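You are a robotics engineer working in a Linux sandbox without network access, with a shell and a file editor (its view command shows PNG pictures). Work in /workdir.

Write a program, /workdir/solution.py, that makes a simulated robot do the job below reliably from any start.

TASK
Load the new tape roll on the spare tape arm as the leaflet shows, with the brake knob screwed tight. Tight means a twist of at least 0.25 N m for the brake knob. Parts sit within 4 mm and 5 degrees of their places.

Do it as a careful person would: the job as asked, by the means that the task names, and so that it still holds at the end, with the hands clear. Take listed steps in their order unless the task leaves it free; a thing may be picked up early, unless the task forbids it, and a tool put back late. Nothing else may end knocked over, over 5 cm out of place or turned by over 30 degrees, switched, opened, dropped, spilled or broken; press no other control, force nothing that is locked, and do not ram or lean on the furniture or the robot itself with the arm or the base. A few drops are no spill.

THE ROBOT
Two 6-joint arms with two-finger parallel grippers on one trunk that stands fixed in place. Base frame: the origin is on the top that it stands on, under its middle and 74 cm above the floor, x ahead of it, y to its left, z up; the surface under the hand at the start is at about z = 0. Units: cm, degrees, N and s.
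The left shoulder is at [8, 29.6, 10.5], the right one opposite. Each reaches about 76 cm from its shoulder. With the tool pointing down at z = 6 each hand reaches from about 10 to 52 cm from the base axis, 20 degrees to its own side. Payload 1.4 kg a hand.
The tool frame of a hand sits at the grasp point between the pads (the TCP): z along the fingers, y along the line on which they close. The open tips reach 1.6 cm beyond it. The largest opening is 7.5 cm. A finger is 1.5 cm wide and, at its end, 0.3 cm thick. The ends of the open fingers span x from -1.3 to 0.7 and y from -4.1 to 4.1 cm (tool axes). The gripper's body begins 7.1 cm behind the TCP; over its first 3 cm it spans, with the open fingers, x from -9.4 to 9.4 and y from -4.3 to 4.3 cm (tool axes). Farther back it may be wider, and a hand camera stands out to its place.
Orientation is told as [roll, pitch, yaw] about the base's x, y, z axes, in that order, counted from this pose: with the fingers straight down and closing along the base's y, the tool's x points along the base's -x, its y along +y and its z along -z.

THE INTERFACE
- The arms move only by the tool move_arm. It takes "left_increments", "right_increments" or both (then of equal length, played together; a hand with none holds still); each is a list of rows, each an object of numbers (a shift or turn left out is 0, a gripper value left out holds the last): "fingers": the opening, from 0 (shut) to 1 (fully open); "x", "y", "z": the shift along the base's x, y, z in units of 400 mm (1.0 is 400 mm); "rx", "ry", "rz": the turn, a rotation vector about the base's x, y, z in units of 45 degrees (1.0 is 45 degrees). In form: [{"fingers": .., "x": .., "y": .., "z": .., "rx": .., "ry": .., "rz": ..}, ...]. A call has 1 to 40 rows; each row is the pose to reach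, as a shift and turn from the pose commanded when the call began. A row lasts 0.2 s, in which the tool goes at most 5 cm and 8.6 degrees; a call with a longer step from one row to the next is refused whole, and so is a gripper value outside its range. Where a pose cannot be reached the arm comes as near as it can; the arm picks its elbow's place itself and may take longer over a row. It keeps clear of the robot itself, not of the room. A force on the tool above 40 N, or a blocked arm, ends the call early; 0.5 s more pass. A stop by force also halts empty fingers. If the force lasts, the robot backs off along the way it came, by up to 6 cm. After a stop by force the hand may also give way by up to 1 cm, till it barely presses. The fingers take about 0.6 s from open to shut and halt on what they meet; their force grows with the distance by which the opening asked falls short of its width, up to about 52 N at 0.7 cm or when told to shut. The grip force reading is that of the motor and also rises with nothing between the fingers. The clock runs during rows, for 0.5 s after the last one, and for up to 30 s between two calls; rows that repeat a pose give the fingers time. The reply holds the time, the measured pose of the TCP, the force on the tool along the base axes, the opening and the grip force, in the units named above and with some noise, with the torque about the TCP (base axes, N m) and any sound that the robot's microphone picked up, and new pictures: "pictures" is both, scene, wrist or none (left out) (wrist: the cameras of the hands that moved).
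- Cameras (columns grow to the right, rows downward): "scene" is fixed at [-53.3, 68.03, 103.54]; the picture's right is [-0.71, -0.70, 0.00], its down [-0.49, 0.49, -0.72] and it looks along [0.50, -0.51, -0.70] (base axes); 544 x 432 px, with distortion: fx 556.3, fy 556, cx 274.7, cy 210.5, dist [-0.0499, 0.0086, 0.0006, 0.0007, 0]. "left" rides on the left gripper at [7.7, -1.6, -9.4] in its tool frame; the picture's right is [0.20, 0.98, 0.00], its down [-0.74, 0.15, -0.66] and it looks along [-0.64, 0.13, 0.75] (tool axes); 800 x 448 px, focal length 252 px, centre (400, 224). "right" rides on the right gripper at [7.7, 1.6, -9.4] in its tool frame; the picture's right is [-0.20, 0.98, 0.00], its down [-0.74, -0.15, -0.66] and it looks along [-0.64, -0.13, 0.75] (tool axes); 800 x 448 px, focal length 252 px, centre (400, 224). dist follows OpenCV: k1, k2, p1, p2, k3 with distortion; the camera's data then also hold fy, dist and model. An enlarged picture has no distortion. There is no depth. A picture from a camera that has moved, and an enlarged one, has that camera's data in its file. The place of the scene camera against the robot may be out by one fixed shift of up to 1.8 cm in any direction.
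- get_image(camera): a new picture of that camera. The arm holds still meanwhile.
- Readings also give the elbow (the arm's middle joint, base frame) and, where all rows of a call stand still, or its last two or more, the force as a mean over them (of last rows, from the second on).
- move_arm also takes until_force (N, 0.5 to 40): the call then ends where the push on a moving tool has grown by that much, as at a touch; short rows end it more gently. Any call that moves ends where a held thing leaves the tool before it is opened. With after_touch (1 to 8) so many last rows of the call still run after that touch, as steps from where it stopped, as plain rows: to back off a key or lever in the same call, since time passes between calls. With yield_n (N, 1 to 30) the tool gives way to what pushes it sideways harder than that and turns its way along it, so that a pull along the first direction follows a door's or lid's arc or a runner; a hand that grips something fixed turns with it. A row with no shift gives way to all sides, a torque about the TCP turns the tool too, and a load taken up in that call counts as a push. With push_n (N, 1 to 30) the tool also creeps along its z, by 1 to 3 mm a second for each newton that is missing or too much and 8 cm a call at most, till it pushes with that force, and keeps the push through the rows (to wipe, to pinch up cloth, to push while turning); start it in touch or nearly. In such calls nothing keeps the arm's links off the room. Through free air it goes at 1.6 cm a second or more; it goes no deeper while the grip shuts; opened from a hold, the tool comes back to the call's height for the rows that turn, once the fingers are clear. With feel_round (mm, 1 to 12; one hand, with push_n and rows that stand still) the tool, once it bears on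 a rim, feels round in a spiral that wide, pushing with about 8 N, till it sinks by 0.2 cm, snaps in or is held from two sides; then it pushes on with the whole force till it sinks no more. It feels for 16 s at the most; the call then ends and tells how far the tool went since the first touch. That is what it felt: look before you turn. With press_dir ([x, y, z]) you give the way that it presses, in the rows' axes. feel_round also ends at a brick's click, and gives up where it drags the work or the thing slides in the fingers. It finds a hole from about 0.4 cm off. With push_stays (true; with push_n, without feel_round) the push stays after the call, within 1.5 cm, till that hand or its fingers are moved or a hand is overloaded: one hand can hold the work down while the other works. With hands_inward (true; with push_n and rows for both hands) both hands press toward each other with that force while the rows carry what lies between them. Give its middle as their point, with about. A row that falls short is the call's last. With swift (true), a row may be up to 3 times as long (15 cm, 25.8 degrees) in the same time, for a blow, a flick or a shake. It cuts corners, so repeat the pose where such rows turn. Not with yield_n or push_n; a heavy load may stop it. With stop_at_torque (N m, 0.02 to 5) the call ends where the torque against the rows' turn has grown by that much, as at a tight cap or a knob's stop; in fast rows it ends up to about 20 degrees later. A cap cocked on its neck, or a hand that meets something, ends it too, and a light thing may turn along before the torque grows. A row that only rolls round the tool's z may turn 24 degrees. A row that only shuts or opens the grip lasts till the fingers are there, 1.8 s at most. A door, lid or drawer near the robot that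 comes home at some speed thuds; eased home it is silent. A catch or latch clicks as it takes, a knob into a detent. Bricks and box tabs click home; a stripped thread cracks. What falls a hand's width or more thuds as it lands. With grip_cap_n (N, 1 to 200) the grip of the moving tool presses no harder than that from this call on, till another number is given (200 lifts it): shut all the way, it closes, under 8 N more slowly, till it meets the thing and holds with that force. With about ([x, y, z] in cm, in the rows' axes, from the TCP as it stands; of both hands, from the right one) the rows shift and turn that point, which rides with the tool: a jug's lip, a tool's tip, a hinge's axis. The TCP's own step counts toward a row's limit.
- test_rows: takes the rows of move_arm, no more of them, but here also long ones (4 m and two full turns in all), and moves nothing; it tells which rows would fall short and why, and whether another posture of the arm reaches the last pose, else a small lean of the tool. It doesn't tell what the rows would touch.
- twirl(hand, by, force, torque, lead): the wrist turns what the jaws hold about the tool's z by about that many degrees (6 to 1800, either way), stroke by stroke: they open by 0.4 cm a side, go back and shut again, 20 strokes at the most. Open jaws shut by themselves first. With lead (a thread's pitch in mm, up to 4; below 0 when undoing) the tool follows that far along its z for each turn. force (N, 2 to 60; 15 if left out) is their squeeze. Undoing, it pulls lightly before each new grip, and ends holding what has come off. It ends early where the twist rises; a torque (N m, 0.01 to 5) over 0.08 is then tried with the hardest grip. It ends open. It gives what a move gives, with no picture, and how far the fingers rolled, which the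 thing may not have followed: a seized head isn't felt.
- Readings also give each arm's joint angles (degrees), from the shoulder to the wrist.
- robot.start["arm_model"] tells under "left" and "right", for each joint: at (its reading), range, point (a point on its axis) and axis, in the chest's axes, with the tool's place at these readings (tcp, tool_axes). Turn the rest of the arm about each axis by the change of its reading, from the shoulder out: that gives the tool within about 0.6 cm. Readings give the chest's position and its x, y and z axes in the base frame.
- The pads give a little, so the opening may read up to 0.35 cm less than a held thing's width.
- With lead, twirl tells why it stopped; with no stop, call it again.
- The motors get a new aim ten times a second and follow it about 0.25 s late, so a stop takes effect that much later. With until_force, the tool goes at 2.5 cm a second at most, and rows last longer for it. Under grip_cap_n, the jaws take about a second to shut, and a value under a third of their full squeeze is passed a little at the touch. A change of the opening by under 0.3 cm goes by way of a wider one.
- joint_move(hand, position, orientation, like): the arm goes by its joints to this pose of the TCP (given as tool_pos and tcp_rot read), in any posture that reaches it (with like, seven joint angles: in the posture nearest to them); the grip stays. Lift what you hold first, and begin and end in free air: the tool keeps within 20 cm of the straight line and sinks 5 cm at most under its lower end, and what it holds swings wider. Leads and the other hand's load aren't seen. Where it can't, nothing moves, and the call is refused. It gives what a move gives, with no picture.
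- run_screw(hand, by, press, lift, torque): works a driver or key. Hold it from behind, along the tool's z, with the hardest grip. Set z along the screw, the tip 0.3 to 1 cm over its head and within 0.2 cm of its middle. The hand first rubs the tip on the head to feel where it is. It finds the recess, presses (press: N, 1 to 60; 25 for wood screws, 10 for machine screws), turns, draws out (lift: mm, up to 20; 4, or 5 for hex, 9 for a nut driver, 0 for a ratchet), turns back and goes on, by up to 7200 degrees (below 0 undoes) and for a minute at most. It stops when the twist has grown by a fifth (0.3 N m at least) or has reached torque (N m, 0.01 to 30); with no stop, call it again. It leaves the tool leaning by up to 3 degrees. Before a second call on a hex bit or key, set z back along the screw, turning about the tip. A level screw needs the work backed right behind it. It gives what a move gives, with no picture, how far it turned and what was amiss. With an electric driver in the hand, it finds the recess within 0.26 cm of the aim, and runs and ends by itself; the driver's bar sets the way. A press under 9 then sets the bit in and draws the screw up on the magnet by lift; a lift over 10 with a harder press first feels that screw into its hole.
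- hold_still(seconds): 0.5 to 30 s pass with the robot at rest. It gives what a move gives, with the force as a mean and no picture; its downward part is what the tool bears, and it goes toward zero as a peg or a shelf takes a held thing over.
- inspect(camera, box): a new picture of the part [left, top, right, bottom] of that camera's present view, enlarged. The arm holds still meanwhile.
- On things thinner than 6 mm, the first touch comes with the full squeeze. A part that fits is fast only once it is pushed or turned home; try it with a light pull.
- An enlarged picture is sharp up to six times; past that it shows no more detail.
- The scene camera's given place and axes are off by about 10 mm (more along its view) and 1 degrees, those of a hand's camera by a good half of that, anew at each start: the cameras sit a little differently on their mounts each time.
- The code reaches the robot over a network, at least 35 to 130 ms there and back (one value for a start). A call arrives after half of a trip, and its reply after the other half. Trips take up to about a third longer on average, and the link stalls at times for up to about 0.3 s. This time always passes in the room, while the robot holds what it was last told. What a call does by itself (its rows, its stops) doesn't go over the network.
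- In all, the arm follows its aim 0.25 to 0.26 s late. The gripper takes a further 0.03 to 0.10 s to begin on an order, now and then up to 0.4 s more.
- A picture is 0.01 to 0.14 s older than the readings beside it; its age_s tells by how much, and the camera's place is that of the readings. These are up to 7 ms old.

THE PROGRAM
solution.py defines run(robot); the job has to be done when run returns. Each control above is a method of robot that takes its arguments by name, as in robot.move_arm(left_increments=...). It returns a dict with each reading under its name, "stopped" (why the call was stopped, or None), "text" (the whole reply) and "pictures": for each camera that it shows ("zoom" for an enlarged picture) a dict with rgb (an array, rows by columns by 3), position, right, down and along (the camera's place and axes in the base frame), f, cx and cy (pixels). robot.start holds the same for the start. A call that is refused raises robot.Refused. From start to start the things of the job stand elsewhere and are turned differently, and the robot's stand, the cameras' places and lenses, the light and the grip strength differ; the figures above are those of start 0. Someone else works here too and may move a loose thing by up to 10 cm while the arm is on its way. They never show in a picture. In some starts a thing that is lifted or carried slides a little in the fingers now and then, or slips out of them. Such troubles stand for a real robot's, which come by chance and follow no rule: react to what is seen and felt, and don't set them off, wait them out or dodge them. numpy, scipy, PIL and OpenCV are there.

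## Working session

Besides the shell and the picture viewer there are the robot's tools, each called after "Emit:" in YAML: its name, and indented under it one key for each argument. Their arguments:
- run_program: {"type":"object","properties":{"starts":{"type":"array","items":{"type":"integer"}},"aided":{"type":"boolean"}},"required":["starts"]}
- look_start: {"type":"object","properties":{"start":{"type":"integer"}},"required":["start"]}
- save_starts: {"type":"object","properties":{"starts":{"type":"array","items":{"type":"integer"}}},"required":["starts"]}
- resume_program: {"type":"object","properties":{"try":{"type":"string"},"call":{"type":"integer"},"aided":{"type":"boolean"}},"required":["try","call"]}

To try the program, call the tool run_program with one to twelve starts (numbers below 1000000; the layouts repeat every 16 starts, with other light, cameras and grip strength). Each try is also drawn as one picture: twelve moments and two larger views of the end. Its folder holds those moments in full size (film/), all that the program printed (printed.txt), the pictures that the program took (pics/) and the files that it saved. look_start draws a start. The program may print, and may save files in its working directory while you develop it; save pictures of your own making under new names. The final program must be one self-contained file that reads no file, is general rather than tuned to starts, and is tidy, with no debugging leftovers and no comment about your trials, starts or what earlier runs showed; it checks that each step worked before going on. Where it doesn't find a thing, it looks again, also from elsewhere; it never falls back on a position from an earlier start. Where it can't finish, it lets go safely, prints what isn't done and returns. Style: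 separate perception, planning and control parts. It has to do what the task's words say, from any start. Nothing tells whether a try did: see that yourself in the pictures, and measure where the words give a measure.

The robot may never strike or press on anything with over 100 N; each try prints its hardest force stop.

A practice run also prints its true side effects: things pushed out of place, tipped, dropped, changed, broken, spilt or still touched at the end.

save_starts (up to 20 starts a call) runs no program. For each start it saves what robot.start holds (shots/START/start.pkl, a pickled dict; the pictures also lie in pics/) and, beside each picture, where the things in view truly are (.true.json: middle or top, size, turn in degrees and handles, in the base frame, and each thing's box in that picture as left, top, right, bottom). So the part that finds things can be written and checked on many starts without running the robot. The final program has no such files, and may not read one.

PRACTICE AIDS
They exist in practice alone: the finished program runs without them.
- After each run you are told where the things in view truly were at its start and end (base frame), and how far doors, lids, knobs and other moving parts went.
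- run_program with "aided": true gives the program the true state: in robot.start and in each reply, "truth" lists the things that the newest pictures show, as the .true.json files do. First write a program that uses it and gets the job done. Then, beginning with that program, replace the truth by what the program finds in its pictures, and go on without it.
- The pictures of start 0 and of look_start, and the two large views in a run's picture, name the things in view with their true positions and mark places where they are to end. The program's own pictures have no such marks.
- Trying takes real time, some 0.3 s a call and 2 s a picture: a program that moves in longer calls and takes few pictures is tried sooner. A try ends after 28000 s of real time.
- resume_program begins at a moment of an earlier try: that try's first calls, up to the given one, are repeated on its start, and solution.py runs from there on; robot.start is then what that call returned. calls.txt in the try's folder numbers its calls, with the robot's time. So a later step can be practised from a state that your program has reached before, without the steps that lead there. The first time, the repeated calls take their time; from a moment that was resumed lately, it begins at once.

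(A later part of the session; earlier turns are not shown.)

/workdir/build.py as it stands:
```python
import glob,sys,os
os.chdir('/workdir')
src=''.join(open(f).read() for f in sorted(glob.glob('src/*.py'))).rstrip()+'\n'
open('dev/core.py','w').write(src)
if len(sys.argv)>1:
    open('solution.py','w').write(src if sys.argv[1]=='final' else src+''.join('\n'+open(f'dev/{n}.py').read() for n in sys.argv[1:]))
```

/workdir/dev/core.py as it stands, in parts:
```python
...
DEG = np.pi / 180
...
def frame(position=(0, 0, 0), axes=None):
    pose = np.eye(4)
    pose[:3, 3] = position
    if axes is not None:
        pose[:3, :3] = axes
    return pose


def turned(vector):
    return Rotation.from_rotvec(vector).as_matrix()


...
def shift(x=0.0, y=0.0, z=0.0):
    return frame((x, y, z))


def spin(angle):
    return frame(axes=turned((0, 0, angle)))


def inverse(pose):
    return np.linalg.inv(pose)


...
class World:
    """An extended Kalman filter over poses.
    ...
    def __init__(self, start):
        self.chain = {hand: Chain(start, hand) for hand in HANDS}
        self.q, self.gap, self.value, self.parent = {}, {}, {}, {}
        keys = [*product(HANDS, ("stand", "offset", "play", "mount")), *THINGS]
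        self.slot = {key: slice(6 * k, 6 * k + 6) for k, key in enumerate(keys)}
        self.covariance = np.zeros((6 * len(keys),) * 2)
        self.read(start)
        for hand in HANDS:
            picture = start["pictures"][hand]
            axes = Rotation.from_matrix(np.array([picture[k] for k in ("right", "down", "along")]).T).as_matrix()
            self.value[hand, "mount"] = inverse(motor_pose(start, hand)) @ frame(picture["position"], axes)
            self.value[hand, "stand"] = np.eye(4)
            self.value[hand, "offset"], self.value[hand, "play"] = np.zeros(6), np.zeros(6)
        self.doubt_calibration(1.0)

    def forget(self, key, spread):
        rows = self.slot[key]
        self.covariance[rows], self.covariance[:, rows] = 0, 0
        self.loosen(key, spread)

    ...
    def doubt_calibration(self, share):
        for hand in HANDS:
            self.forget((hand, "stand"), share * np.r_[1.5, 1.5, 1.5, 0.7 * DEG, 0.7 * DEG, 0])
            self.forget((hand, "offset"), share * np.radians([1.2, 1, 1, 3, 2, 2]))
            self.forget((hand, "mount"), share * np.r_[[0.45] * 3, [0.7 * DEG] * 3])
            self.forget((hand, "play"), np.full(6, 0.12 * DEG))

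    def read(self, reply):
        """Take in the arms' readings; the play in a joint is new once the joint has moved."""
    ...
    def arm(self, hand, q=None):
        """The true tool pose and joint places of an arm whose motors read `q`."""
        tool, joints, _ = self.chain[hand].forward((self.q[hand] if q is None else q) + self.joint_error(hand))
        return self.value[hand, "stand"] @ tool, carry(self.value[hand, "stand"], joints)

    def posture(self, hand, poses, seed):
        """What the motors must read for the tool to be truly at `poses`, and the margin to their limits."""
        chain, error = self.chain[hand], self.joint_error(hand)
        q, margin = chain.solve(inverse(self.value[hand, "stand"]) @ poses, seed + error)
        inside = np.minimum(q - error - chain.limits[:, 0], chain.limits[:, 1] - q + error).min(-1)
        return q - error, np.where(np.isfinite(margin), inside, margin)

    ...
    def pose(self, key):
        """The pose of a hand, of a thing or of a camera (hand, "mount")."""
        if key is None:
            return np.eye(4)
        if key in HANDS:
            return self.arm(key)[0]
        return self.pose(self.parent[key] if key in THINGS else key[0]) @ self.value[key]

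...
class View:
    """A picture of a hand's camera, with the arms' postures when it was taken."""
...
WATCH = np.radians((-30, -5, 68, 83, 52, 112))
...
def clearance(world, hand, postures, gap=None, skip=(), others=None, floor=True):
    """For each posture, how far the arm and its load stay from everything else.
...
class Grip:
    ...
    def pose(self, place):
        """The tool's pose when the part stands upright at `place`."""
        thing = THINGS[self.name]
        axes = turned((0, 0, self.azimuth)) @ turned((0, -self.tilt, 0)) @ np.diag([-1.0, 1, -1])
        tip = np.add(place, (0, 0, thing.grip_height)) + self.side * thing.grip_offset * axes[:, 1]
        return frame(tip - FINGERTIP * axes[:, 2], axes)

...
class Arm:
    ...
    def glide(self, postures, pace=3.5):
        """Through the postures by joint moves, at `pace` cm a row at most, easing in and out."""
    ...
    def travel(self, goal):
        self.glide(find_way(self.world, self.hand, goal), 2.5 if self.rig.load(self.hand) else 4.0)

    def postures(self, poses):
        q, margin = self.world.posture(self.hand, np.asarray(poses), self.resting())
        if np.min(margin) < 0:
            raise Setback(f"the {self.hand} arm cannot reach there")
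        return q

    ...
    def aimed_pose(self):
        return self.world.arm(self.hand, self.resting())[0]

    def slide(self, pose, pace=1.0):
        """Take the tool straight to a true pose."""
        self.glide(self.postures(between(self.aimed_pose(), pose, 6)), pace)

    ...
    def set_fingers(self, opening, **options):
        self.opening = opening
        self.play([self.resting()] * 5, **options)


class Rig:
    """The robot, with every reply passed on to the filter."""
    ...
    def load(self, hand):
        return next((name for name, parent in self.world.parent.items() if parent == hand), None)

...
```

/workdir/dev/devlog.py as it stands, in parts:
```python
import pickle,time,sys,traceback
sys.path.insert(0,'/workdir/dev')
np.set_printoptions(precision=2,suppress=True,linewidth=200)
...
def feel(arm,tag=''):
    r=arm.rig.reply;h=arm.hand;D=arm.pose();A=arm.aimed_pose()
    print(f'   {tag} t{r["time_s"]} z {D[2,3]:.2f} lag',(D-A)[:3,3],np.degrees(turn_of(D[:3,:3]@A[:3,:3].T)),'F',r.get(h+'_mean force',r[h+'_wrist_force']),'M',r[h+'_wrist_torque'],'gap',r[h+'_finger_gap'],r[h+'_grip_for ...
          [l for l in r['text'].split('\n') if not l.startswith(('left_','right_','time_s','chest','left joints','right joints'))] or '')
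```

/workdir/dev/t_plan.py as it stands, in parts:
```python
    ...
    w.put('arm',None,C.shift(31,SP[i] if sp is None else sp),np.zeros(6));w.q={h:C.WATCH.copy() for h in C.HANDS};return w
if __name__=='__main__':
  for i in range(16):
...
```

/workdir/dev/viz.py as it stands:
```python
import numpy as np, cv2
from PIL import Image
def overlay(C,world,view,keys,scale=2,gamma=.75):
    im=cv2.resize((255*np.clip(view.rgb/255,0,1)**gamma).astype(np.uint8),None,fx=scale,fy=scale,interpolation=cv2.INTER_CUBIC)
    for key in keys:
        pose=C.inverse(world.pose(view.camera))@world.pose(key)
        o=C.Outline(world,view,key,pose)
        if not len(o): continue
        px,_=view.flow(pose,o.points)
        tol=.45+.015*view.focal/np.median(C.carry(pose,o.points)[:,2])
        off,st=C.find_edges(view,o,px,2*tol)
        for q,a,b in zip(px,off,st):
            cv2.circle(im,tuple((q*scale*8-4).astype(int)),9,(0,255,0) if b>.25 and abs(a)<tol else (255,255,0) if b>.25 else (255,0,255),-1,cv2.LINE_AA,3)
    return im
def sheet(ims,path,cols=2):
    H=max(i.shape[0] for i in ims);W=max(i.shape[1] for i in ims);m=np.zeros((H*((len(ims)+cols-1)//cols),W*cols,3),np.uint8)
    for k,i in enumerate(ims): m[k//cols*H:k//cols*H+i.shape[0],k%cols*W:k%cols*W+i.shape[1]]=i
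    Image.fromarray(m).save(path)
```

View /workdir/runs/009_start6/film.png

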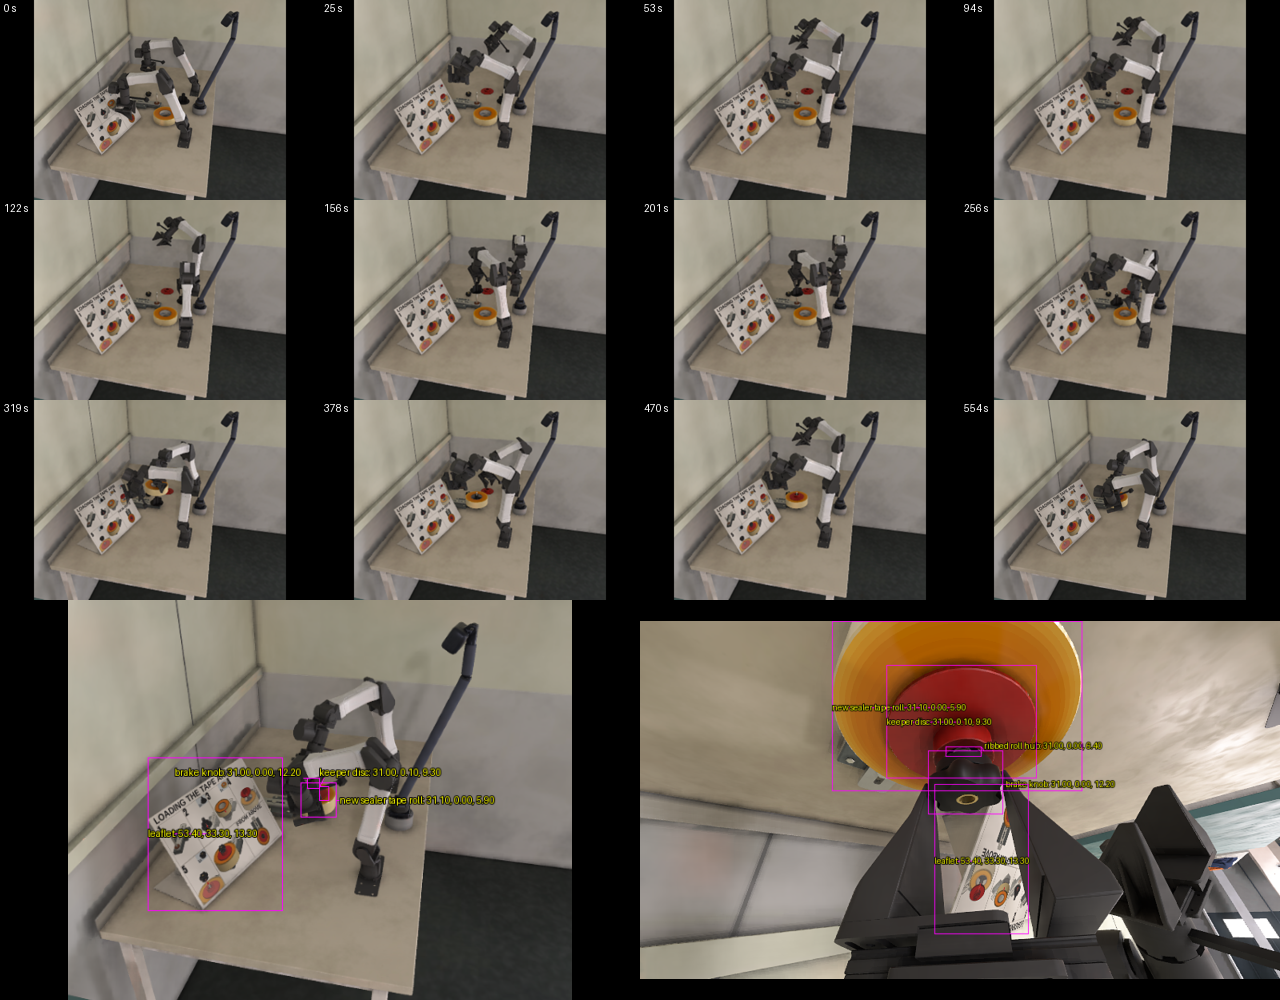

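```bash
cd /workdir && cut -c1-175 runs/009_start6/printed.txt | head -n 116 | grep -v "^      \[" ; tail -n 12 runs/009_start6/calls.txt | cut -c1-200; ls runs/009_start6/pics | tail -n 30
```

```text
[]
   roll: est rel spindle [-9.28 14.27  2.39] lean 0.2 yaw -0 | truth ([21.8, 14.0, 2.4], 0, 0.0, [0.0, 4.8])
   disc: est rel spindle [ -3.1  -23.47   1.  ] lean 0.1 yaw -0 | truth ([27.8, -23.3, 1.0], 0, 22.0, [0.0, 2.0])
   arm: est rel spindle [0.   0.   6.05] lean 0.1 yaw -0 | truth None
   hub: est rel spindle [-17.99 -11.22   3.27] lean 0.1 yaw 30 | truth ([13.2, -11.1, 3.3], 0, 151.0, [0.0, 6.6])
   knob: est rel spindle [ 10.1  -13.99   1.18] lean 0.0 yaw -30 | truth ([41.0, -13.9, 1.2], 0, 61.0, [0.0, 2.3])
[30.11 -1.16 -0.01]
Grip(name='hub', hand='left', tilt=0.3490658503988659, side=1, azimuth=np.float64(-1.3796695036526336)) Grip(name='hub', hand='left', tilt=0.3490658503988659, side=1, azimuth=
   hub: est rel spindle [-17.94 -11.24   3.28] lean 0.1 yaw 24 | truth ([13.2, -11.1, 3.3], 0, 151.0, [0.0, 6.6])
   down t121.9 z 7.06 lag [-0.07  0.1   0.39] [-0.17  0.17  0.02] F [-1.4, 2.4, -0.3] M [0.03, -0.01, 0.02] gap 5.21 0.0 
   shut t123.7 z 7.07 lag [-0.03  0.11  0.39] [-0.15  0.07 -0.05] F [-0.2, -0.42, 1.24] M [0.01, -0.04, 0.01] gap 2.5 50.0 
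   lift t125.1 z 8.20 lag [-0.03  0.27 -0.5 ] [0.64 0.19 0.07] F [-2.0, 5.8, -3.4] M [-0.07, -0.01, 0.06] gap 2.5 50.3 
   lift t126.7 z 11.05 lag [-0.08  0.18 -0.67] [ 0.94  0.23 -0.03] F [-0.6, 2.6, -2.8] M [-0.02, -0.01, 0.0] gap 2.5 50.5 
   settled t129.3 z 11.27 lag [0. 0. 0.] [0. 0. 0.] F [-0.2, 1.0, -2.6] M [-0.02, -0.02, -0.01] gap 2.5 50.2 
   sag [-0.05  0.58  0.04  0.54  0.16  0.02]
   hub: est rel spindle [-17.92 -10.86   7.59] lean 1.6 yaw 24 | truth ([13.3, -10.8, 7.4], 1, 151.0, [4.0, 10.9])
   in hand [1.86 0.03 6.72]
   hover t134.7 z 21.07 lag [-0.11 -0.02  0.41] [-0.42 -0.77  0.05] F [-3.8, 3.2, -5.6] M [-0.01, -0.1, -0.02] gap 2.5 49.7 
   sag [-0.01  0.32  0.27  0.06  0.08 -0.1 ]
   observer [ 99.93 -14.35 101.84  83.09 111.74 -24.63] [ 10.91 -20.27  29.46]
   hub: est rel spindle [ 0.04  0.03 17.08] lean 0.1 yaw 54 | truth ([31.0, 0.2, 16.8], 0, -179.0, [13.5, 20.1])
   hub: est rel spindle [-0.11 -0.06 16.13] lean 0.5 yaw 53 | truth ([30.9, 0.1, 15.8], 0, -179.0, [12.5, 19.1])
   hub: est rel spindle [-0.1   0.08 16.15] lean 0.2 yaw 54 | truth ([30.9, 0.2, 15.8], 0, -179.0, [12.5, 19.2])
   aim 12.3 t199.4 z 19.36 lag [ 0.04 -0.01  0.1 ] [0.14 0.04 0.09] F [1.8, -2.1, 1.6] M [0.02, 0.07, -0.04] gap 2.5 50.8 
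   aim 11.7 t200.8 z 18.58 lag [ 0.02 -0.   -0.08] [0.54 0.34 0.09] F [2.7, -3.3, 1.4] M [0.04, 0.05, 0.03] gap 2.5 49.6 
   aim 11.1 t202.2 z 17.88 lag [ 0.02 -0.01 -0.17] [0.55 0.34 0.09] F [2.3, -3.1, 1.5] M [0.03, 0.04, 0.03] gap 2.5 50.2 
   aim 10.5 t203.6 z 17.24 lag [-0.   -0.02 -0.22] [ 0.63  0.4  -0.02] F [3.2, -4.4, 0.7] M [0.04, 0.09, 0.02] gap 2.5 49.9 
   aim 9.5 t205.2 z 16.55 lag [ 0.   -0.07  0.09] [0.18 0.17 0.04] F [2.8, -2.7, 2.5] M [0.02, 0.05, -0.02] gap 2.5 50.5 
   aim 8.5 t206.8 z 15.38 lag [ 0.05 -0.06 -0.08] [0.34 0.29 0.03] F [2.1, -3.5, 0.5] M [0.01, 0.04, 0.0] gap 2.5 49.9 
   aim 7.5 t208.4 z 14.39 lag [-0.02 -0.09 -0.06] [ 0.11  0.11 -0.07] F [3.7, -3.8, 2.4] M [0.04, 0.08, 0.0] gap 2.5 50.1 
   aim 6.5 t210.0 z 13.28 lag [-0.03 -0.01 -0.17] [0.27 0.23 0.02] F [2.3, -3.4, 0.3] M [0.03, 0.05, -0.03] gap 2.5 50.0 
   aim 5.5 t211.6 z 12.36 lag [-0.04 -0.05 -0.09] [ 0.19  0.17 -0.08] F [1.1, -1.6, 1.6] M [0.03, 0.07, 0.01] gap 2.5 49.8 
   aim 4.5 t213.2 z 11.44 lag [-0.07 -0.03 -0.01] [ 0.19  0.17 -0.08] F [2.5, -2.7, 0.4] M [0.01, 0.03, -0.02] gap 2.5 49.7 
   aim 3.5 t214.8 z 10.54 lag [-0.04  0.    0.09] [ 0.04  0.04 -0.08] F [2.9, -1.9, 1.1] M [0.04, 0.08, -0.02] gap 2.5 50.0 
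   aim 2.5 t216.4 z 10.41 lag [-0.1   0.03  0.95] [-0.28 -0.2  -0.09] F [1.2, -1.3, 6.0] M [0.15, 0.18, 0.03] gap 2.5 49.8 
   aim 1.5 t218.0 z 10.31 lag [-0.11 -0.05  1.86] [-1.01 -0.89 -0.17] F [0.2, -0.3, 11.7] M [0.03, 0.24, -0.09] gap 2.5 50.2 
   hub: est rel spindle [ 0.03 -0.21  6.67] lean 0.6 yaw 53 | truth ([31.1, 0.0, 6.4], 0, -179.0, [3.1, 9.7])
   unloaded t221.6 z 10.39 lag [-0.02 -0.    0.08] [-0.13  0.01 -0.04] F [1.6, -1.3, 1.0] M [0.04, 0.07, 0.04] gap 2.49 49.7 
   open t223.4 z 10.38 lag [0.03 0.04 0.07] [-0.08 -0.06  0.1 ] F [-0.37, 0.13, -0.26] M [-0.03, 0.03, 0.01] gap 4.58 0.0 
   hub: est rel spindle [-0.   -0.06  6.61] lean 0.5 yaw 59 | truth ([31.1, 0.0, 6.4], 0, -179.0, [3.1, 9.7])
Grip(name='roll', hand='right', tilt=0.3490658503988659, side=1, azimuth=np.float64(1.2376581849756856)) Grip(name='roll', hand='right', tilt=0.3490658503988659, side=1, azimu
   roll: est rel spindle [-9.24 14.23  2.4 ] lean 0.2 yaw -0 | truth ([21.8, 14.0, 2.4], 0, 0.0, [0.0, 4.8])
   down t280.1 z 4.07 lag [ 0.02 -0.03  0.55] [ 0.43 -0.31  0.05] F [-0.9, -3.1, 0.5] M [0.02, -0.02, -0.04] gap 6.91 0.1 
   shut t282.1 z 3.88 lag [-0.09 -0.01  0.35] [ 0.32  0.5  -0.29] F [-1.0, -4.24, -0.01] M [0.4, -0.02, -0.04] gap 4.51 49.6 
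   lift t283.7 z 4.40 lag [-0.4  -0.65 -1.15] [-1.94  1.67 -0.02] F [-1.6, -7.4, -6.2] M [0.31, 0.17, 0.01] gap 4.51 50.0 
   lift t285.5 z 6.54 lag [-0.62 -0.92 -2.03] [-3.15  2.48  0.07] F [-0.7, -5.4, -7.7] M [0.17, 0.3, 0.03] gap 4.51 49.8 
   settled t288.1 z 6.14 lag [0. 0. 0.] [0. 0. 0.] F [0.6, 3.3, -6.2] M [0.19, 0.41, 0.04] gap 4.51 50.1 
   sag [-0.07  2.21  1.45  0.64 -2.5   0.53]
   roll: est rel spindle [-10.06  13.3    4.46] lean 5.0 yaw 0 | truth ([20.9, 13.7, 4.2], 5, 5.0, [0.8, 7.6])
   in hand [ 0.75 -6.05  3.79]
   hover t298.9 z 17.31 lag [-0.06  0.52 -0.28] [0.05 0.29 0.39] F [1.8, 5.7, -4.4] M [0.42, 0.29, 0.07] gap 4.44 48.2 
   sag [-0.01  2.09  1.72  0.55 -2.53  0.86]
   observer [ -2.24  -1.49  92.31  64.08  63.26 -49.79] [30.29 33.29 23.67]
   roll: est rel spindle [ 0.01  0.09 16.38] lean 0.4 yaw -34 | truth ([31.0, 0.3, 16.3], 1, -30.0, [13.8, 18.8])
   roll: est rel spindle [ 0.02  0.67 10.46] lean 0.8 yaw -35 | truth ([31.0, 0.4, 10.3], 1, -31.0, [7.7, 12.8])
   roll: est rel spindle [ 0.01 -0.04 10.9 ] lean 0.3 yaw -35 | truth ([30.9, -0.3, 10.7], 1, -31.0, [8.2, 13.3])
   aim 7.9 t334.9 z 12.12 lag [-0.02  0.02  0.34] [-0.13 -0.2   0.08] F [1.4, 0.0, -7.1] M [0.33, 0.26, 0.04] gap 4.47 47.9 
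   aim 7.3 t336.3 z 11.63 lag [0.04 0.01 0.45] [-0.1  -0.28 -0.04] F [0.8, 1.8, -5.4] M [0.3, 0.27, 0.01] gap 4.47 48.3 
   aim 6.7 t337.7 z 11.10 lag [0.12 0.08 0.53] [ 0.19 -0.39  0.01] F [1.0, 3.5, -4.5] M [0.31, 0.29, 0.02] gap 4.47 48.2 
   aim 6.1 t339.1 z 10.49 lag [0.13 0.04 0.52] [ 0.17 -0.39 -0.11] F [1.8, 3.4, -4.7] M [0.25, 0.3, 0.0] gap 4.47 48.0 
   aim 5.1 t340.7 z 9.65 lag [0.13 0.01 0.67] [ 0.2  -0.47 -0.12] F [0.8, 2.2, -6.3] M [0.29, 0.31, 0.04] gap 4.47 47.8 
   aim 4.1 t342.3 z 8.86 lag [0.09 0.03 0.88] [ 0.31 -0.49 -0.1 ] F [0.3, 2.1, -5.3] M [0.29, 0.32, 0.03] gap 4.47 48.2 
   aim 3.1 t343.9 z 7.94 lag [0.11 0.   0.96] [ 0.54 -0.67 -0.07] F [1.6, 2.2, -4.1] M [0.25, 0.32, 0.03] gap 4.47 47.7 
   aim 2.1 t345.4 z 7.49 lag [0.14 0.02 1.51] [ 0.72 -0.77 -0.05] F [0.2, 1.9, -2.5] M [-0.08, 0.33, -0.01] gap 4.47 48.4 
218 532.9 s move_arm
219 535.5 s move_arm
220 535.6 s inspect
221 538.8 s inspect
222 539.3 s inspect
223 541.3 s inspect
224 547.6 s move_arm
225 549.0 s move_arm
226 550.4 s move_arm
227 551.8 s move_arm
228 553.4 s move_arm
229 553.5 s inspect
240_zoom.json
240_zoom.png
244_left.json
244_left.png
247_zoom.json
247_zoom.png
248_zoom.json
248_zoom.png
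250_zoom.json
250_zoom.png
251_zoom.json
251_zoom.png
254_zoom.json
254_zoom.png
255_zoom.json
255_zoom.png
256_zoom.json
256_zoom.png
257_zoom.json
257_zoom.png
260_zoom.json
260_zoom.png
261_zoom.json
261_zoom.png
262_zoom.json
262_zoom.png
263_zoom.json
263_zoom.png
270_zoom.json
270_zoom.png
```

```bash
cd /workdir && export OMP_NUM_THREADS=1 && cat > dev/replay.py <<'EOF'
import pickle,cv2,numpy as np,sys
sys.path.insert(0,'/workdir/dev')
import core as C
from viz import *
def stream(path):
    with open(path,'rb') as f:
        while True:
            try: yield pickle.load(f)
            except EOFError: return
def dec(r):
    return dict(r,pictures={c:dict(p,rgb=cv2.imdecode(p['rgb'],-1)) for c,p in r.get('pictures',{}).items()})
class Run:
    def __init__(s,d):
        s.log=list(stream(f'/workdir/runs/{d}/log.pkl'));s.views=list(stream(f'/workdir/runs/{d}/views.pkl'));s.start=dec(s.log[0][2])
    def at(s,n):
        v=[v for v in s.views if v['n']==n][-1]
        w=C.World(s.start);w.value,w.parent,w.q,w.gap=v['value'],v['parent'],v['q'],v['gap']
        r=dec(s.log[n][2]);p=list(r['pictures'].values())[0]
        return w,C.View(v['hand'],p,None,v['tint'])
    def truth(s,n):
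        T={}
        for _,_,r in s.log[:n+1]:
            for t in r.get('truth') or []: T[t['name'].split()[-1]]=t
        return T
if __name__=='__main__':
    R=Run(sys.argv[1]);ims=[]
    for n in map(int,sys.argv[3:]):
        w,v=R.at(n);im=overlay(C,w,v,list(w.parent),1);cv2.putText(im,str(n),(5,20),0,.7,(255,255,255),2);ims.append(im)
    sheet(ims,sys.argv[2])
EOF
python build.py && python dev/replay.py 009_start6 tmp/a.png 183 184 221 222 223 229
```

```text
(no output)
```

View /workdir/tmp/a.png

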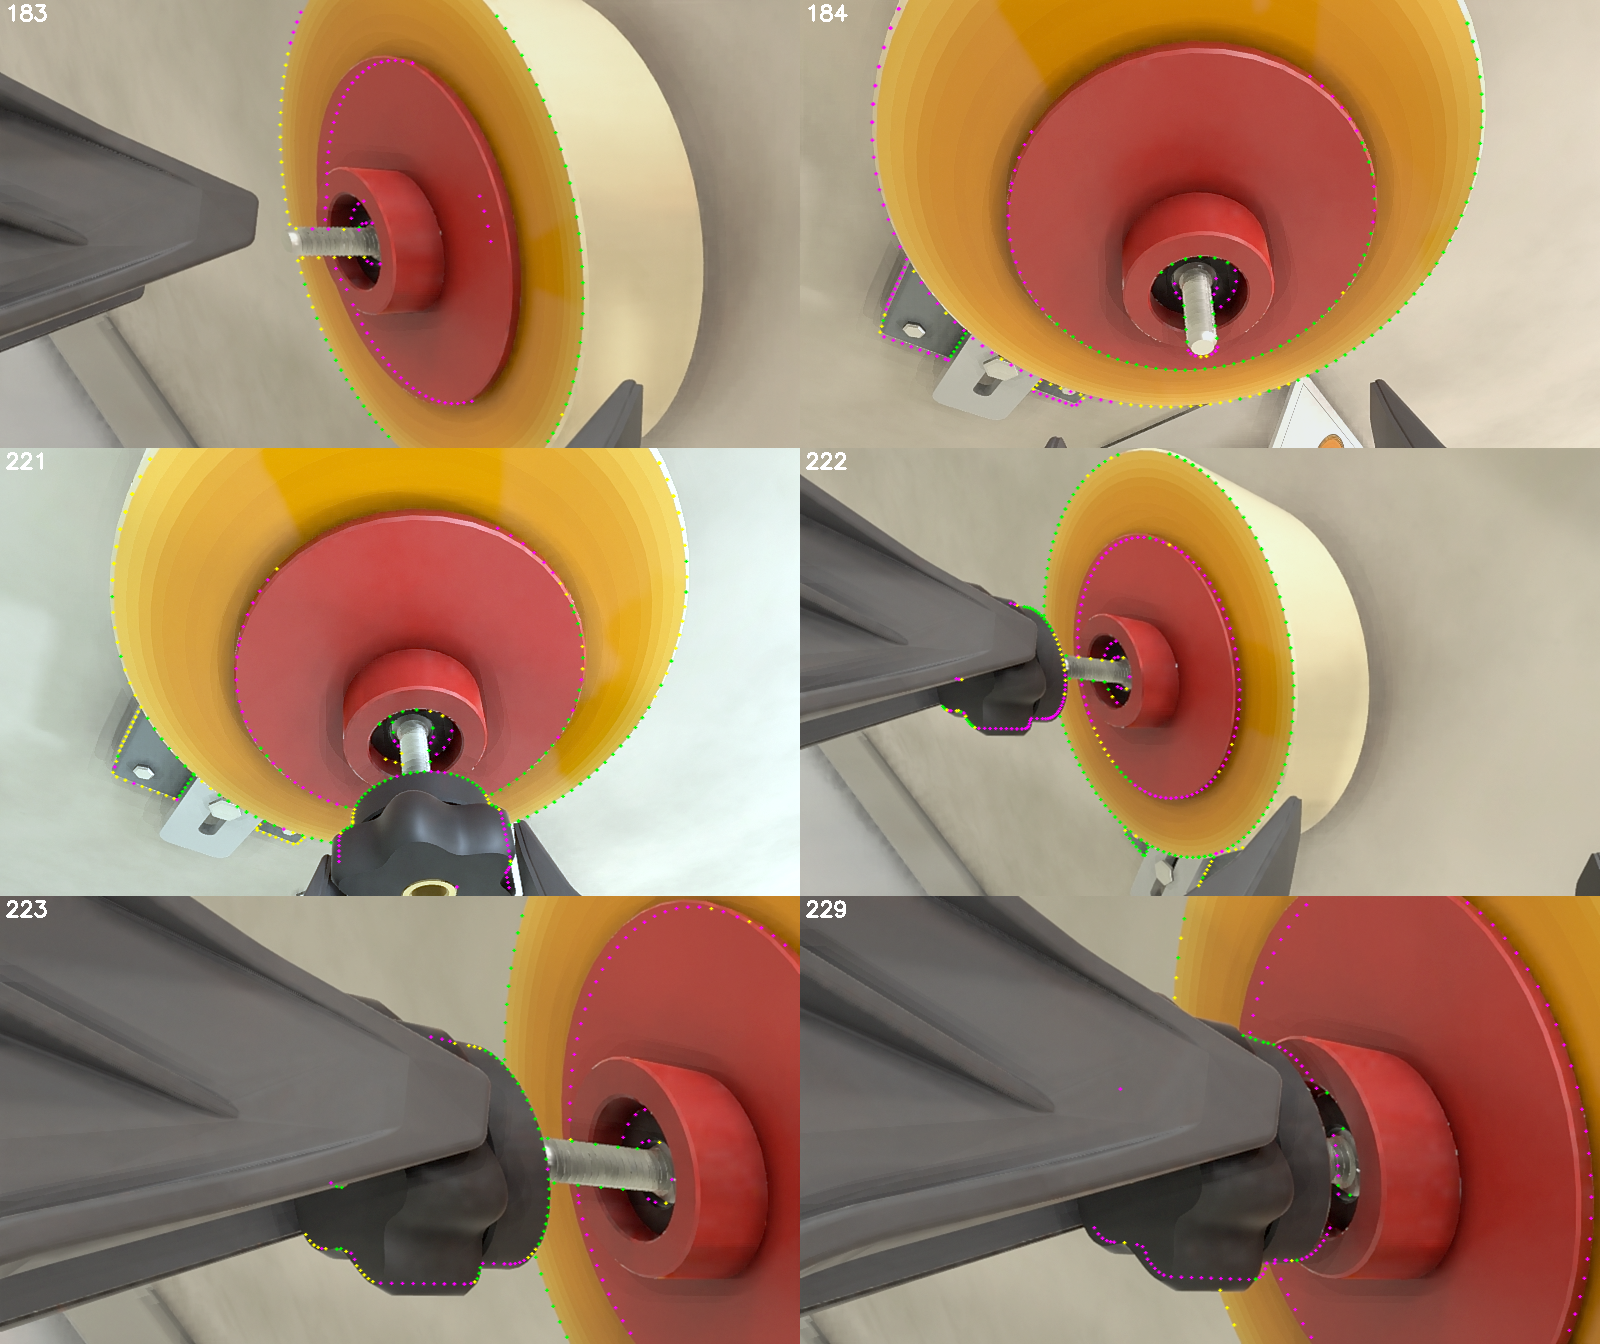

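```bash
cd /workdir && export OMP_NUM_THREADS=1 && python dev/replay.py 009_start6 tmp/a.png 191 195 201 208 211 217 && python - <<'EOF'
import sys;sys.path.insert(0,'dev')
from replay import *
R=Run('009_start6')
for k,t in R.truth(229).items(): print(k,t)
print(R.log[228][2]['text'])
EOF
```

```text
hub {'name': 'ribbed roll hub', 'centre': [31.0, 0.0, 6.4], 'size': [9.6, 9.4, 6.6], 'yaw': -179.0, 'tilt': 0, 'foot_top_z': [3.1, 9.7]}
roll {'name': 'new sealer tape roll', 'centre': [31.1, 0.0, 5.9], 'size': [16.2, 16.2, 4.8], 'yaw': -30.0, 'tilt': 0, 'foot_top_z': [3.5, 8.3]}
disc {'name': 'keeper disc', 'centre': [31.0, 0.1, 9.3], 'size': [10.4, 10.1, 2.0], 'yaw': 101.0, 'tilt': 0, 'foot_top_z': [8.3, 10.3]}
knob {'name': 'brake knob', 'centre': [31.0, 0.0, 12.2], 'size': [4.7, 4.7, 2.3], 'yaw': 81.0, 'tilt': 0, 'foot_top_z': [11.0, 13.4]}
leaflet {'name': 'leaflet', 'centre': [53.4, 33.3, 13.3], 'size': [42.0, 19.3, 26.5], 'yaw': -107.0, 'tilt': 0, 'foot_top_z': [0.0, 26.5]}
time_s: 553.4
left_tool_pos: [24.39, 16.59, 13.62]
left_tcp_rot: [-33.0, 15.9, 16.6]
left_wrist_force: [2.2, -0.7, -0.3]
left_wrist_torque: [-0.03, 0.1, 0.0]
left_finger_gap: 7.49
left_grip_force: 0.1
left_joint angles: [6.0, -7.2, 0.0, 118.9, 68.6, 53.8, 27.2]
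left_elbow: [4.35, 30.17, 36.7]
right_tool_pos: [30.03, 0.66, 14.29]
right_tcp_rot: [3.9, -25.8, 51.7]
right_wrist_force: [1.3, 1.1, 10.1]
right_wrist_torque: [-0.23, 0.22, 0.02]
right_finger_gap: 4.59
right_grip_force: 50.1
right_joint angles: [50.1, 11.6, 0.0, 88.8, 53.9, 85.4, -1.4]
right_elbow: [10.7, -24.3, 36.52]
right joints allow a turn about the tool's z of: [120.0, -120.0]
chest position: [-0.0, 0.01, 10.51]
chest axes: [[1.0, 0.0, 0.0001], [0.0, 1.0, 0.0], [-0.0001, 0.0, 1.0]]
```

View /workdir/tmp/a.png

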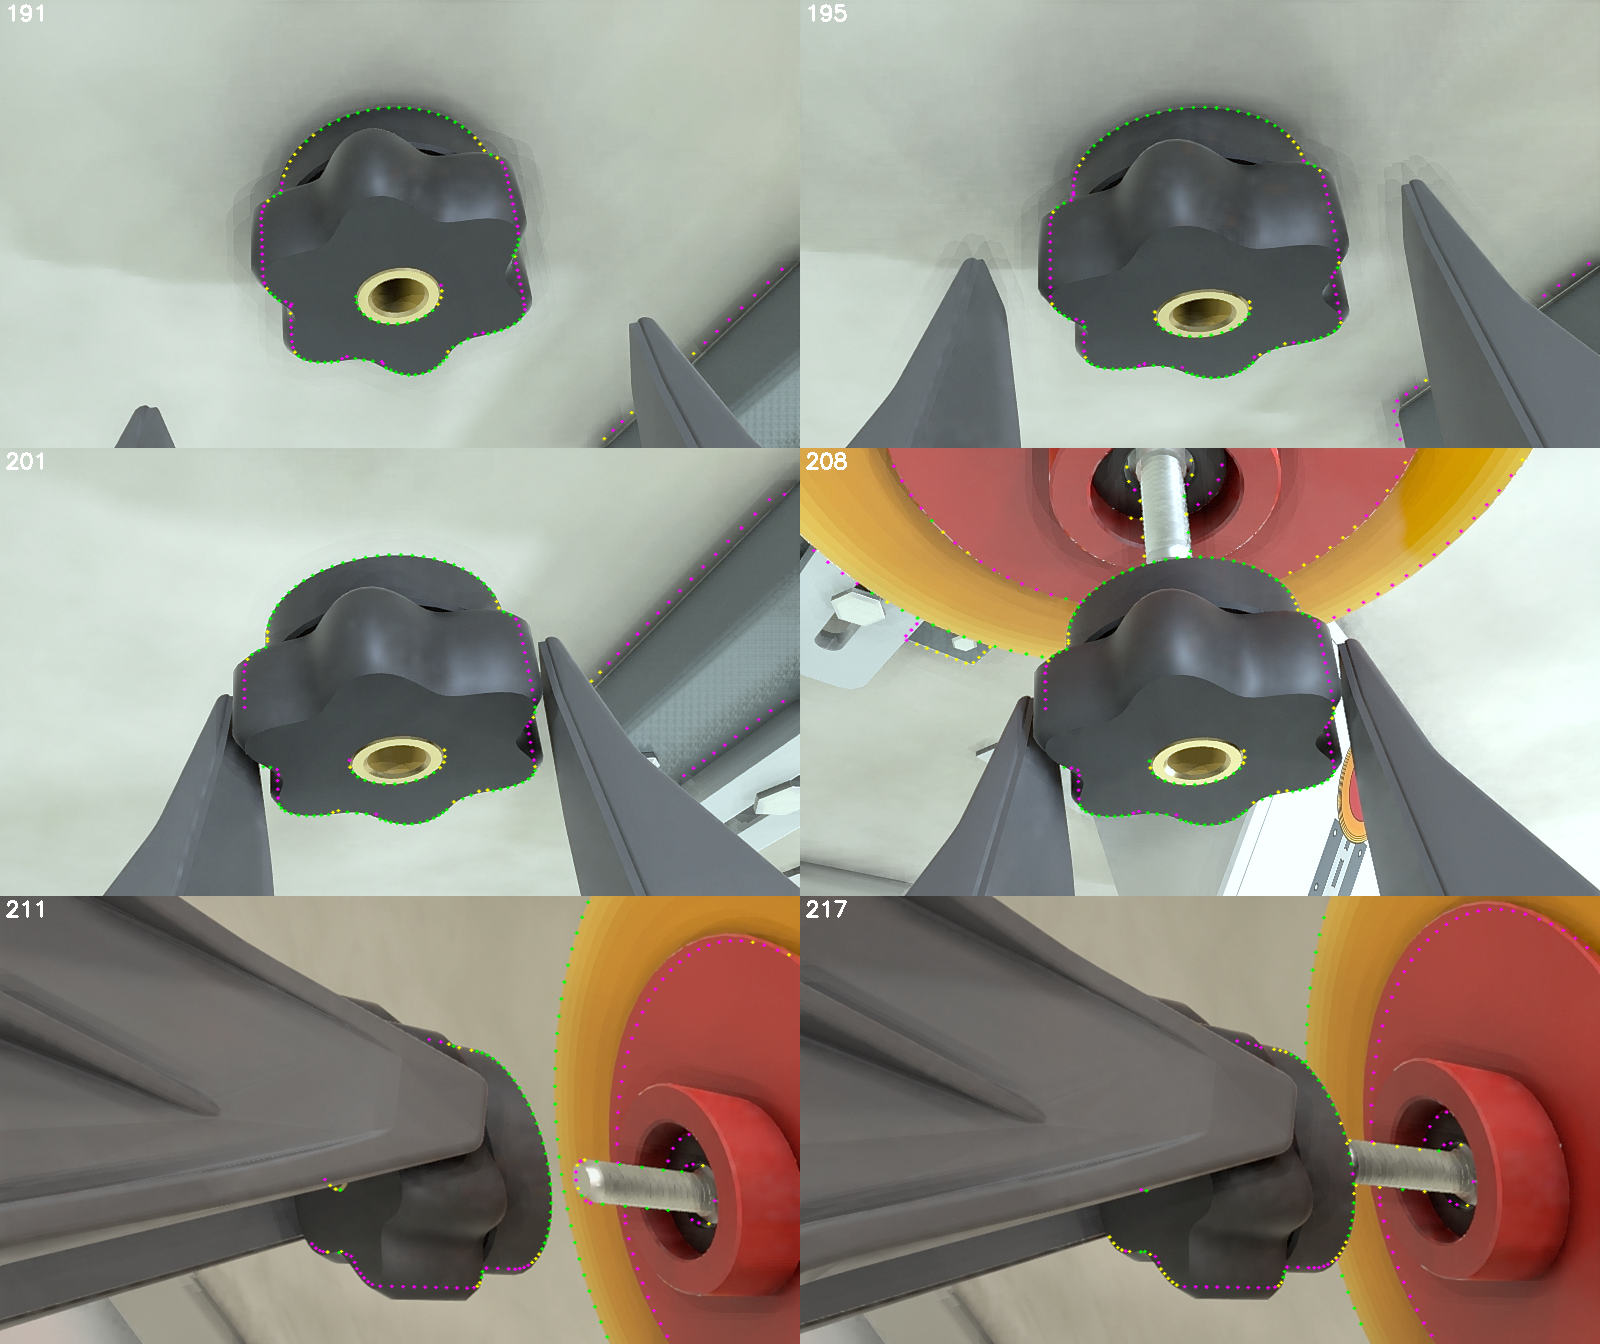

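```bash
cd /workdir && export OMP_NUM_THREADS=1 && cat > dev/resume0.py <<'EOF'
def stream(path):
    with open(path,'rb') as f:
        while True:
            try: yield pickle.load(f)
            except EOFError: return
def resumed(robot,d,n):
    log=list(stream(f'/workdir/runs/{d}/log.pkl'));start=log[0][2]
    start=dict(start,pictures={c:dict(p,rgb=cv2.imdecode(p['rgb'],-1)) for c,p in start['pictures'].items()})
    class R:
        Refused=robot.Refused
        def __getattr__(s,k): return getattr(robot,k)
    r=R();r.start=start
    rig=Rig(r);w=rig.world
    v=[v for v in stream(f'/workdir/runs/{d}/views.pkl') if v['n']<=n][-1]
    w.value,w.parent,w.q,w.gap=v['value'],v['parent'],v['q'],v['gap']
    w.doubt_calibration(.05)
    for k in w.parent: w.forget(k,(.1,.1,.1,.01,.01,.05))
    rig.reply=[l[2] for l in log[:n+1] if 'left_tool_pos' in l[2]][-1];w.read(rig.reply)
    return rig,log
EOF
cat > dev/exp2_body.py <<'EOF'
def run(robot):
    rig,log=resumed(robot,'009_start6',229);w=rig.world;arm=rig.arms['right'];QUIET[0]=False
    rig.arms['left'].aim=w.q['left'].copy()
    arm.opening=0
    P=arm.pose();P[:3,3]-=(-.05,-.04,1.55);P[:3,:3]=turned(-np.radians([1.2,-.78,0]))@P[:3,:3]
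    arm.aim=w.posture('right',P,w.q['right'])[0]
    foot=w.pose('arm')[:3,3];A=frame(foot)
    arm.slide(shift(z=.7)@arm.aimed_pose());feel(arm,'light')
    base=arm.aimed_pose()
    def at(a,dz=0): return shift(z=dz)@A@spin(a*DEG)@inverse(A)@base
    az=np.arange(-90,91,10);q,m=w.posture('right',np.array([at(a) for a in az]),w.q['right']);print(np.c_[az,q/DEG,m/DEG,clearance(w,'right',q,6,['knob','arm','hub','disc'])])
    rig.arms['left'].travel(WATCH)
    def swing(a,b,dz=0,pace=3.5): arm.glide(arm.postures([at(x,dz) for x in np.linspace(a,b,7)[1:]]),pace)
    def truth():
        rig.robot.get_image(camera='right');t=rig.robot.truth;print('      ',[(k,t[k]['centre'],t[k]['yaw'],t[k]['tilt']) for k in ('knob','disc','roll')])
    now=0
    for k in range(8):
        swing(now,-40);feel(arm,'turned');truth()
        z=arm.pose()[2,3];dz=z-base[2,3]
        arm.slide(at(-40,dz));arm.set_fingers(5.8);feel(arm,'open');truth()
        swing(-40,40,dz);arm.set_fingers(0);feel(arm,'shut');now=40
EOF
python build.py devlog resume0 exp2_body
```

```text
(no output)
```

Emit:
resume_program:
  try: "009_start6"
  call: 229
  aided: true

```text
start 6: the program ran to its end; ended at 658 s after 58 calls; force stops 0; side effects: ta knob is still touched; picture: runs/010_start6/film.png
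truly, at the start (base frame, cm): ribbed roll hub middle [13.2, -11.1, 3.3], turned 151.0 degrees; new sealer tape roll middle [21.8, 14.0, 2.4], turned 0.0 degrees; keeper disc middle [27.8, -23.3, 1.0], turned 22.0 degrees; brake knob middle [41.0, -13.9, 1.2], turned 61.0 degrees; leaflet middle [53.4, 33.3, 13.3], turned -107.0 degrees
truly, at the end (base frame, cm): ribbed roll hub middle [31.0, 0.0, 6.4], turned -179.0 degrees; new sealer tape roll middle [31.1, 0.0, 5.9], turned -29.0 degrees; keeper disc middle [31.0, 0.1, 9.3], turned 101.0 degrees; brake knob middle [31.0, 0.0, 12.0], turned -156.0 degrees; leaflet middle [53.4, 33.3, 13.3], turned -107.0 degrees
urned t612.2 z 14.08 lag [ 0.26 -0.12  1.2 ] [ 0.82 -2.13  1.15] F [-2.0, -3.1, 2.1] M [-0.28, -0.22, 0.05] gap 4.47 49.5 
       [('knob', [31.0, 0.0, 12.1], 85.0, 0), ('disc', [31.0, 0.1, 9.3], 101.0, 0), ('roll', [31.1, 0.0, 5.9], -29.0, 0)]
   open t615.5 z 14.25 lag [ 0.24 -0.03  0.17] [ 0.09 -1.41 -0.16] F [-2.16, -3.58, -2.66] M [0.05, -0.07, 0.03] gap 5.75 0.0 
       [('knob', [31.0, 0.0, 12.1], 83.0, 0), ('disc', [31.0, 0.1, 9.3], 101.0, 0), ('roll', [31.1, 0.0, 5.9], -29.0, 0)]
   shut t621.1 z 14.24 lag [-0.06  0.13  0.16] [ 0.79 -0.43 -0.25] F [-2.74, -1.7, -0.25] M [0.04, -0.14, -0.05] gap 4.51 49.7 
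   turned t624.7 z 14.11 lag [ 0.33 -0.15  1.23] [ 0.49 -2.38  1.43] F [-2.6, -1.4, 3.3] M [-0.63, -0.09, 0.08] gap 4.5 49.7 
       [('knob', [31.0, 0.0, 12.0], 5.0, 0), ('disc', [31.0, 0.1, 9.3], 101.0, 0), ('roll', [31.1, 0.0, 5.9], -29.0, 0)]
   open t628.0 z 14.39 lag [ 0.25 -0.02  0.28] [ 0.2  -1.52 -0.42] F [-2.18, -3.82, -2.66] M [0.03, -0.06, 0.01] gap 5.81 0.1 
       [('knob', [31.0, 0.0, 12.0], 2.0, 0), ('disc', [31.0, 0.1, 9.3], 101.0, 0), ('roll', [31.1, 0.0, 5.9], -29.0, 0)]
   shut t633.5 z 14.30 lag [-0.05  0.16  0.19] [ 0.39 -0.56 -0.27] F [-2.31, -1.32, -0.37] M [0.02, -0.15, -0.03] gap 4.59 50.3 
   turned t637.1 z 14.19 lag [ 0.28 -0.12  1.31] [ 0.44 -2.63  1.21] F [-2.0, 0.1, 4.9] M [-0.32, -0.12, 0.13] gap 4.59 49.5 
       [('knob', [31.0, 0.0, 12.0], -76.0, 0), ('disc', [31.0, 0.1, 9.3], 101.0, 0), ('roll', [31.1, 0.0, 5.9], -29.0, 0)]
   open t640.5 z 14.29 lag [ 0.21 -0.01  0.1 ] [ 0.11 -1.52 -0.16] F [-1.26, -1.81, -1.48] M [0.01, -0.04, 0.0] gap 5.81 0.0 
       [('knob', [31.0, 0.0, 12.0], -78.0, 0), ('disc', [31.0, 0.1, 9.3], 101.0, 0), ('roll', [31.1, 0.0, 5.9], -29.0, 0)]
   shut t646.0 z 14.42 lag [-0.1   0.21  0.23] [ 0.7  -0.56 -0.39] F [-3.58, -2.71, -0.45] M [0.21, -0.4, -0.08] gap 4.47 50.0 
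   turned t649.6 z 14.31 lag [ 0.35 -0.14  1.44] [ 0.73 -2.68  1.01] F [-0.5, -1.8, 5.9] M [-0.34, -0.19, 0.13] gap 4.46 49.4 
       [('knob', [31.0, 0.0, 12.0], -155.0, 0), ('disc', [31.0, 0.1, 9.3], 101.0, 0), ('roll', [31.1, 0.0, 5.9], -29.0, 0)]
   open t652.9 z 14.41 lag [ 0.25 -0.01  0.09] [ 0.14 -1.7  -0.05] F [-1.4, -2.4, -1.81] M [-0.01, -0.13, 0.0] gap 5.86 0.0 
       [('knob', [31.0, 0.0, 12.0], -156.0, 0), ('disc', [31.0, 0.1, 9.3], 101.0, 0), ('roll', [31.1, 0.0, 5.9], -29.0, 0)]
   shut t658.4 z 14.57 lag [-0.06  0.16  0.26] [ 0.48 -0.37 -0.3 ] F [-2.42, -1.1, -0.16] M [0.02, -0.22, -0.07] gap 4.52 50.7
```

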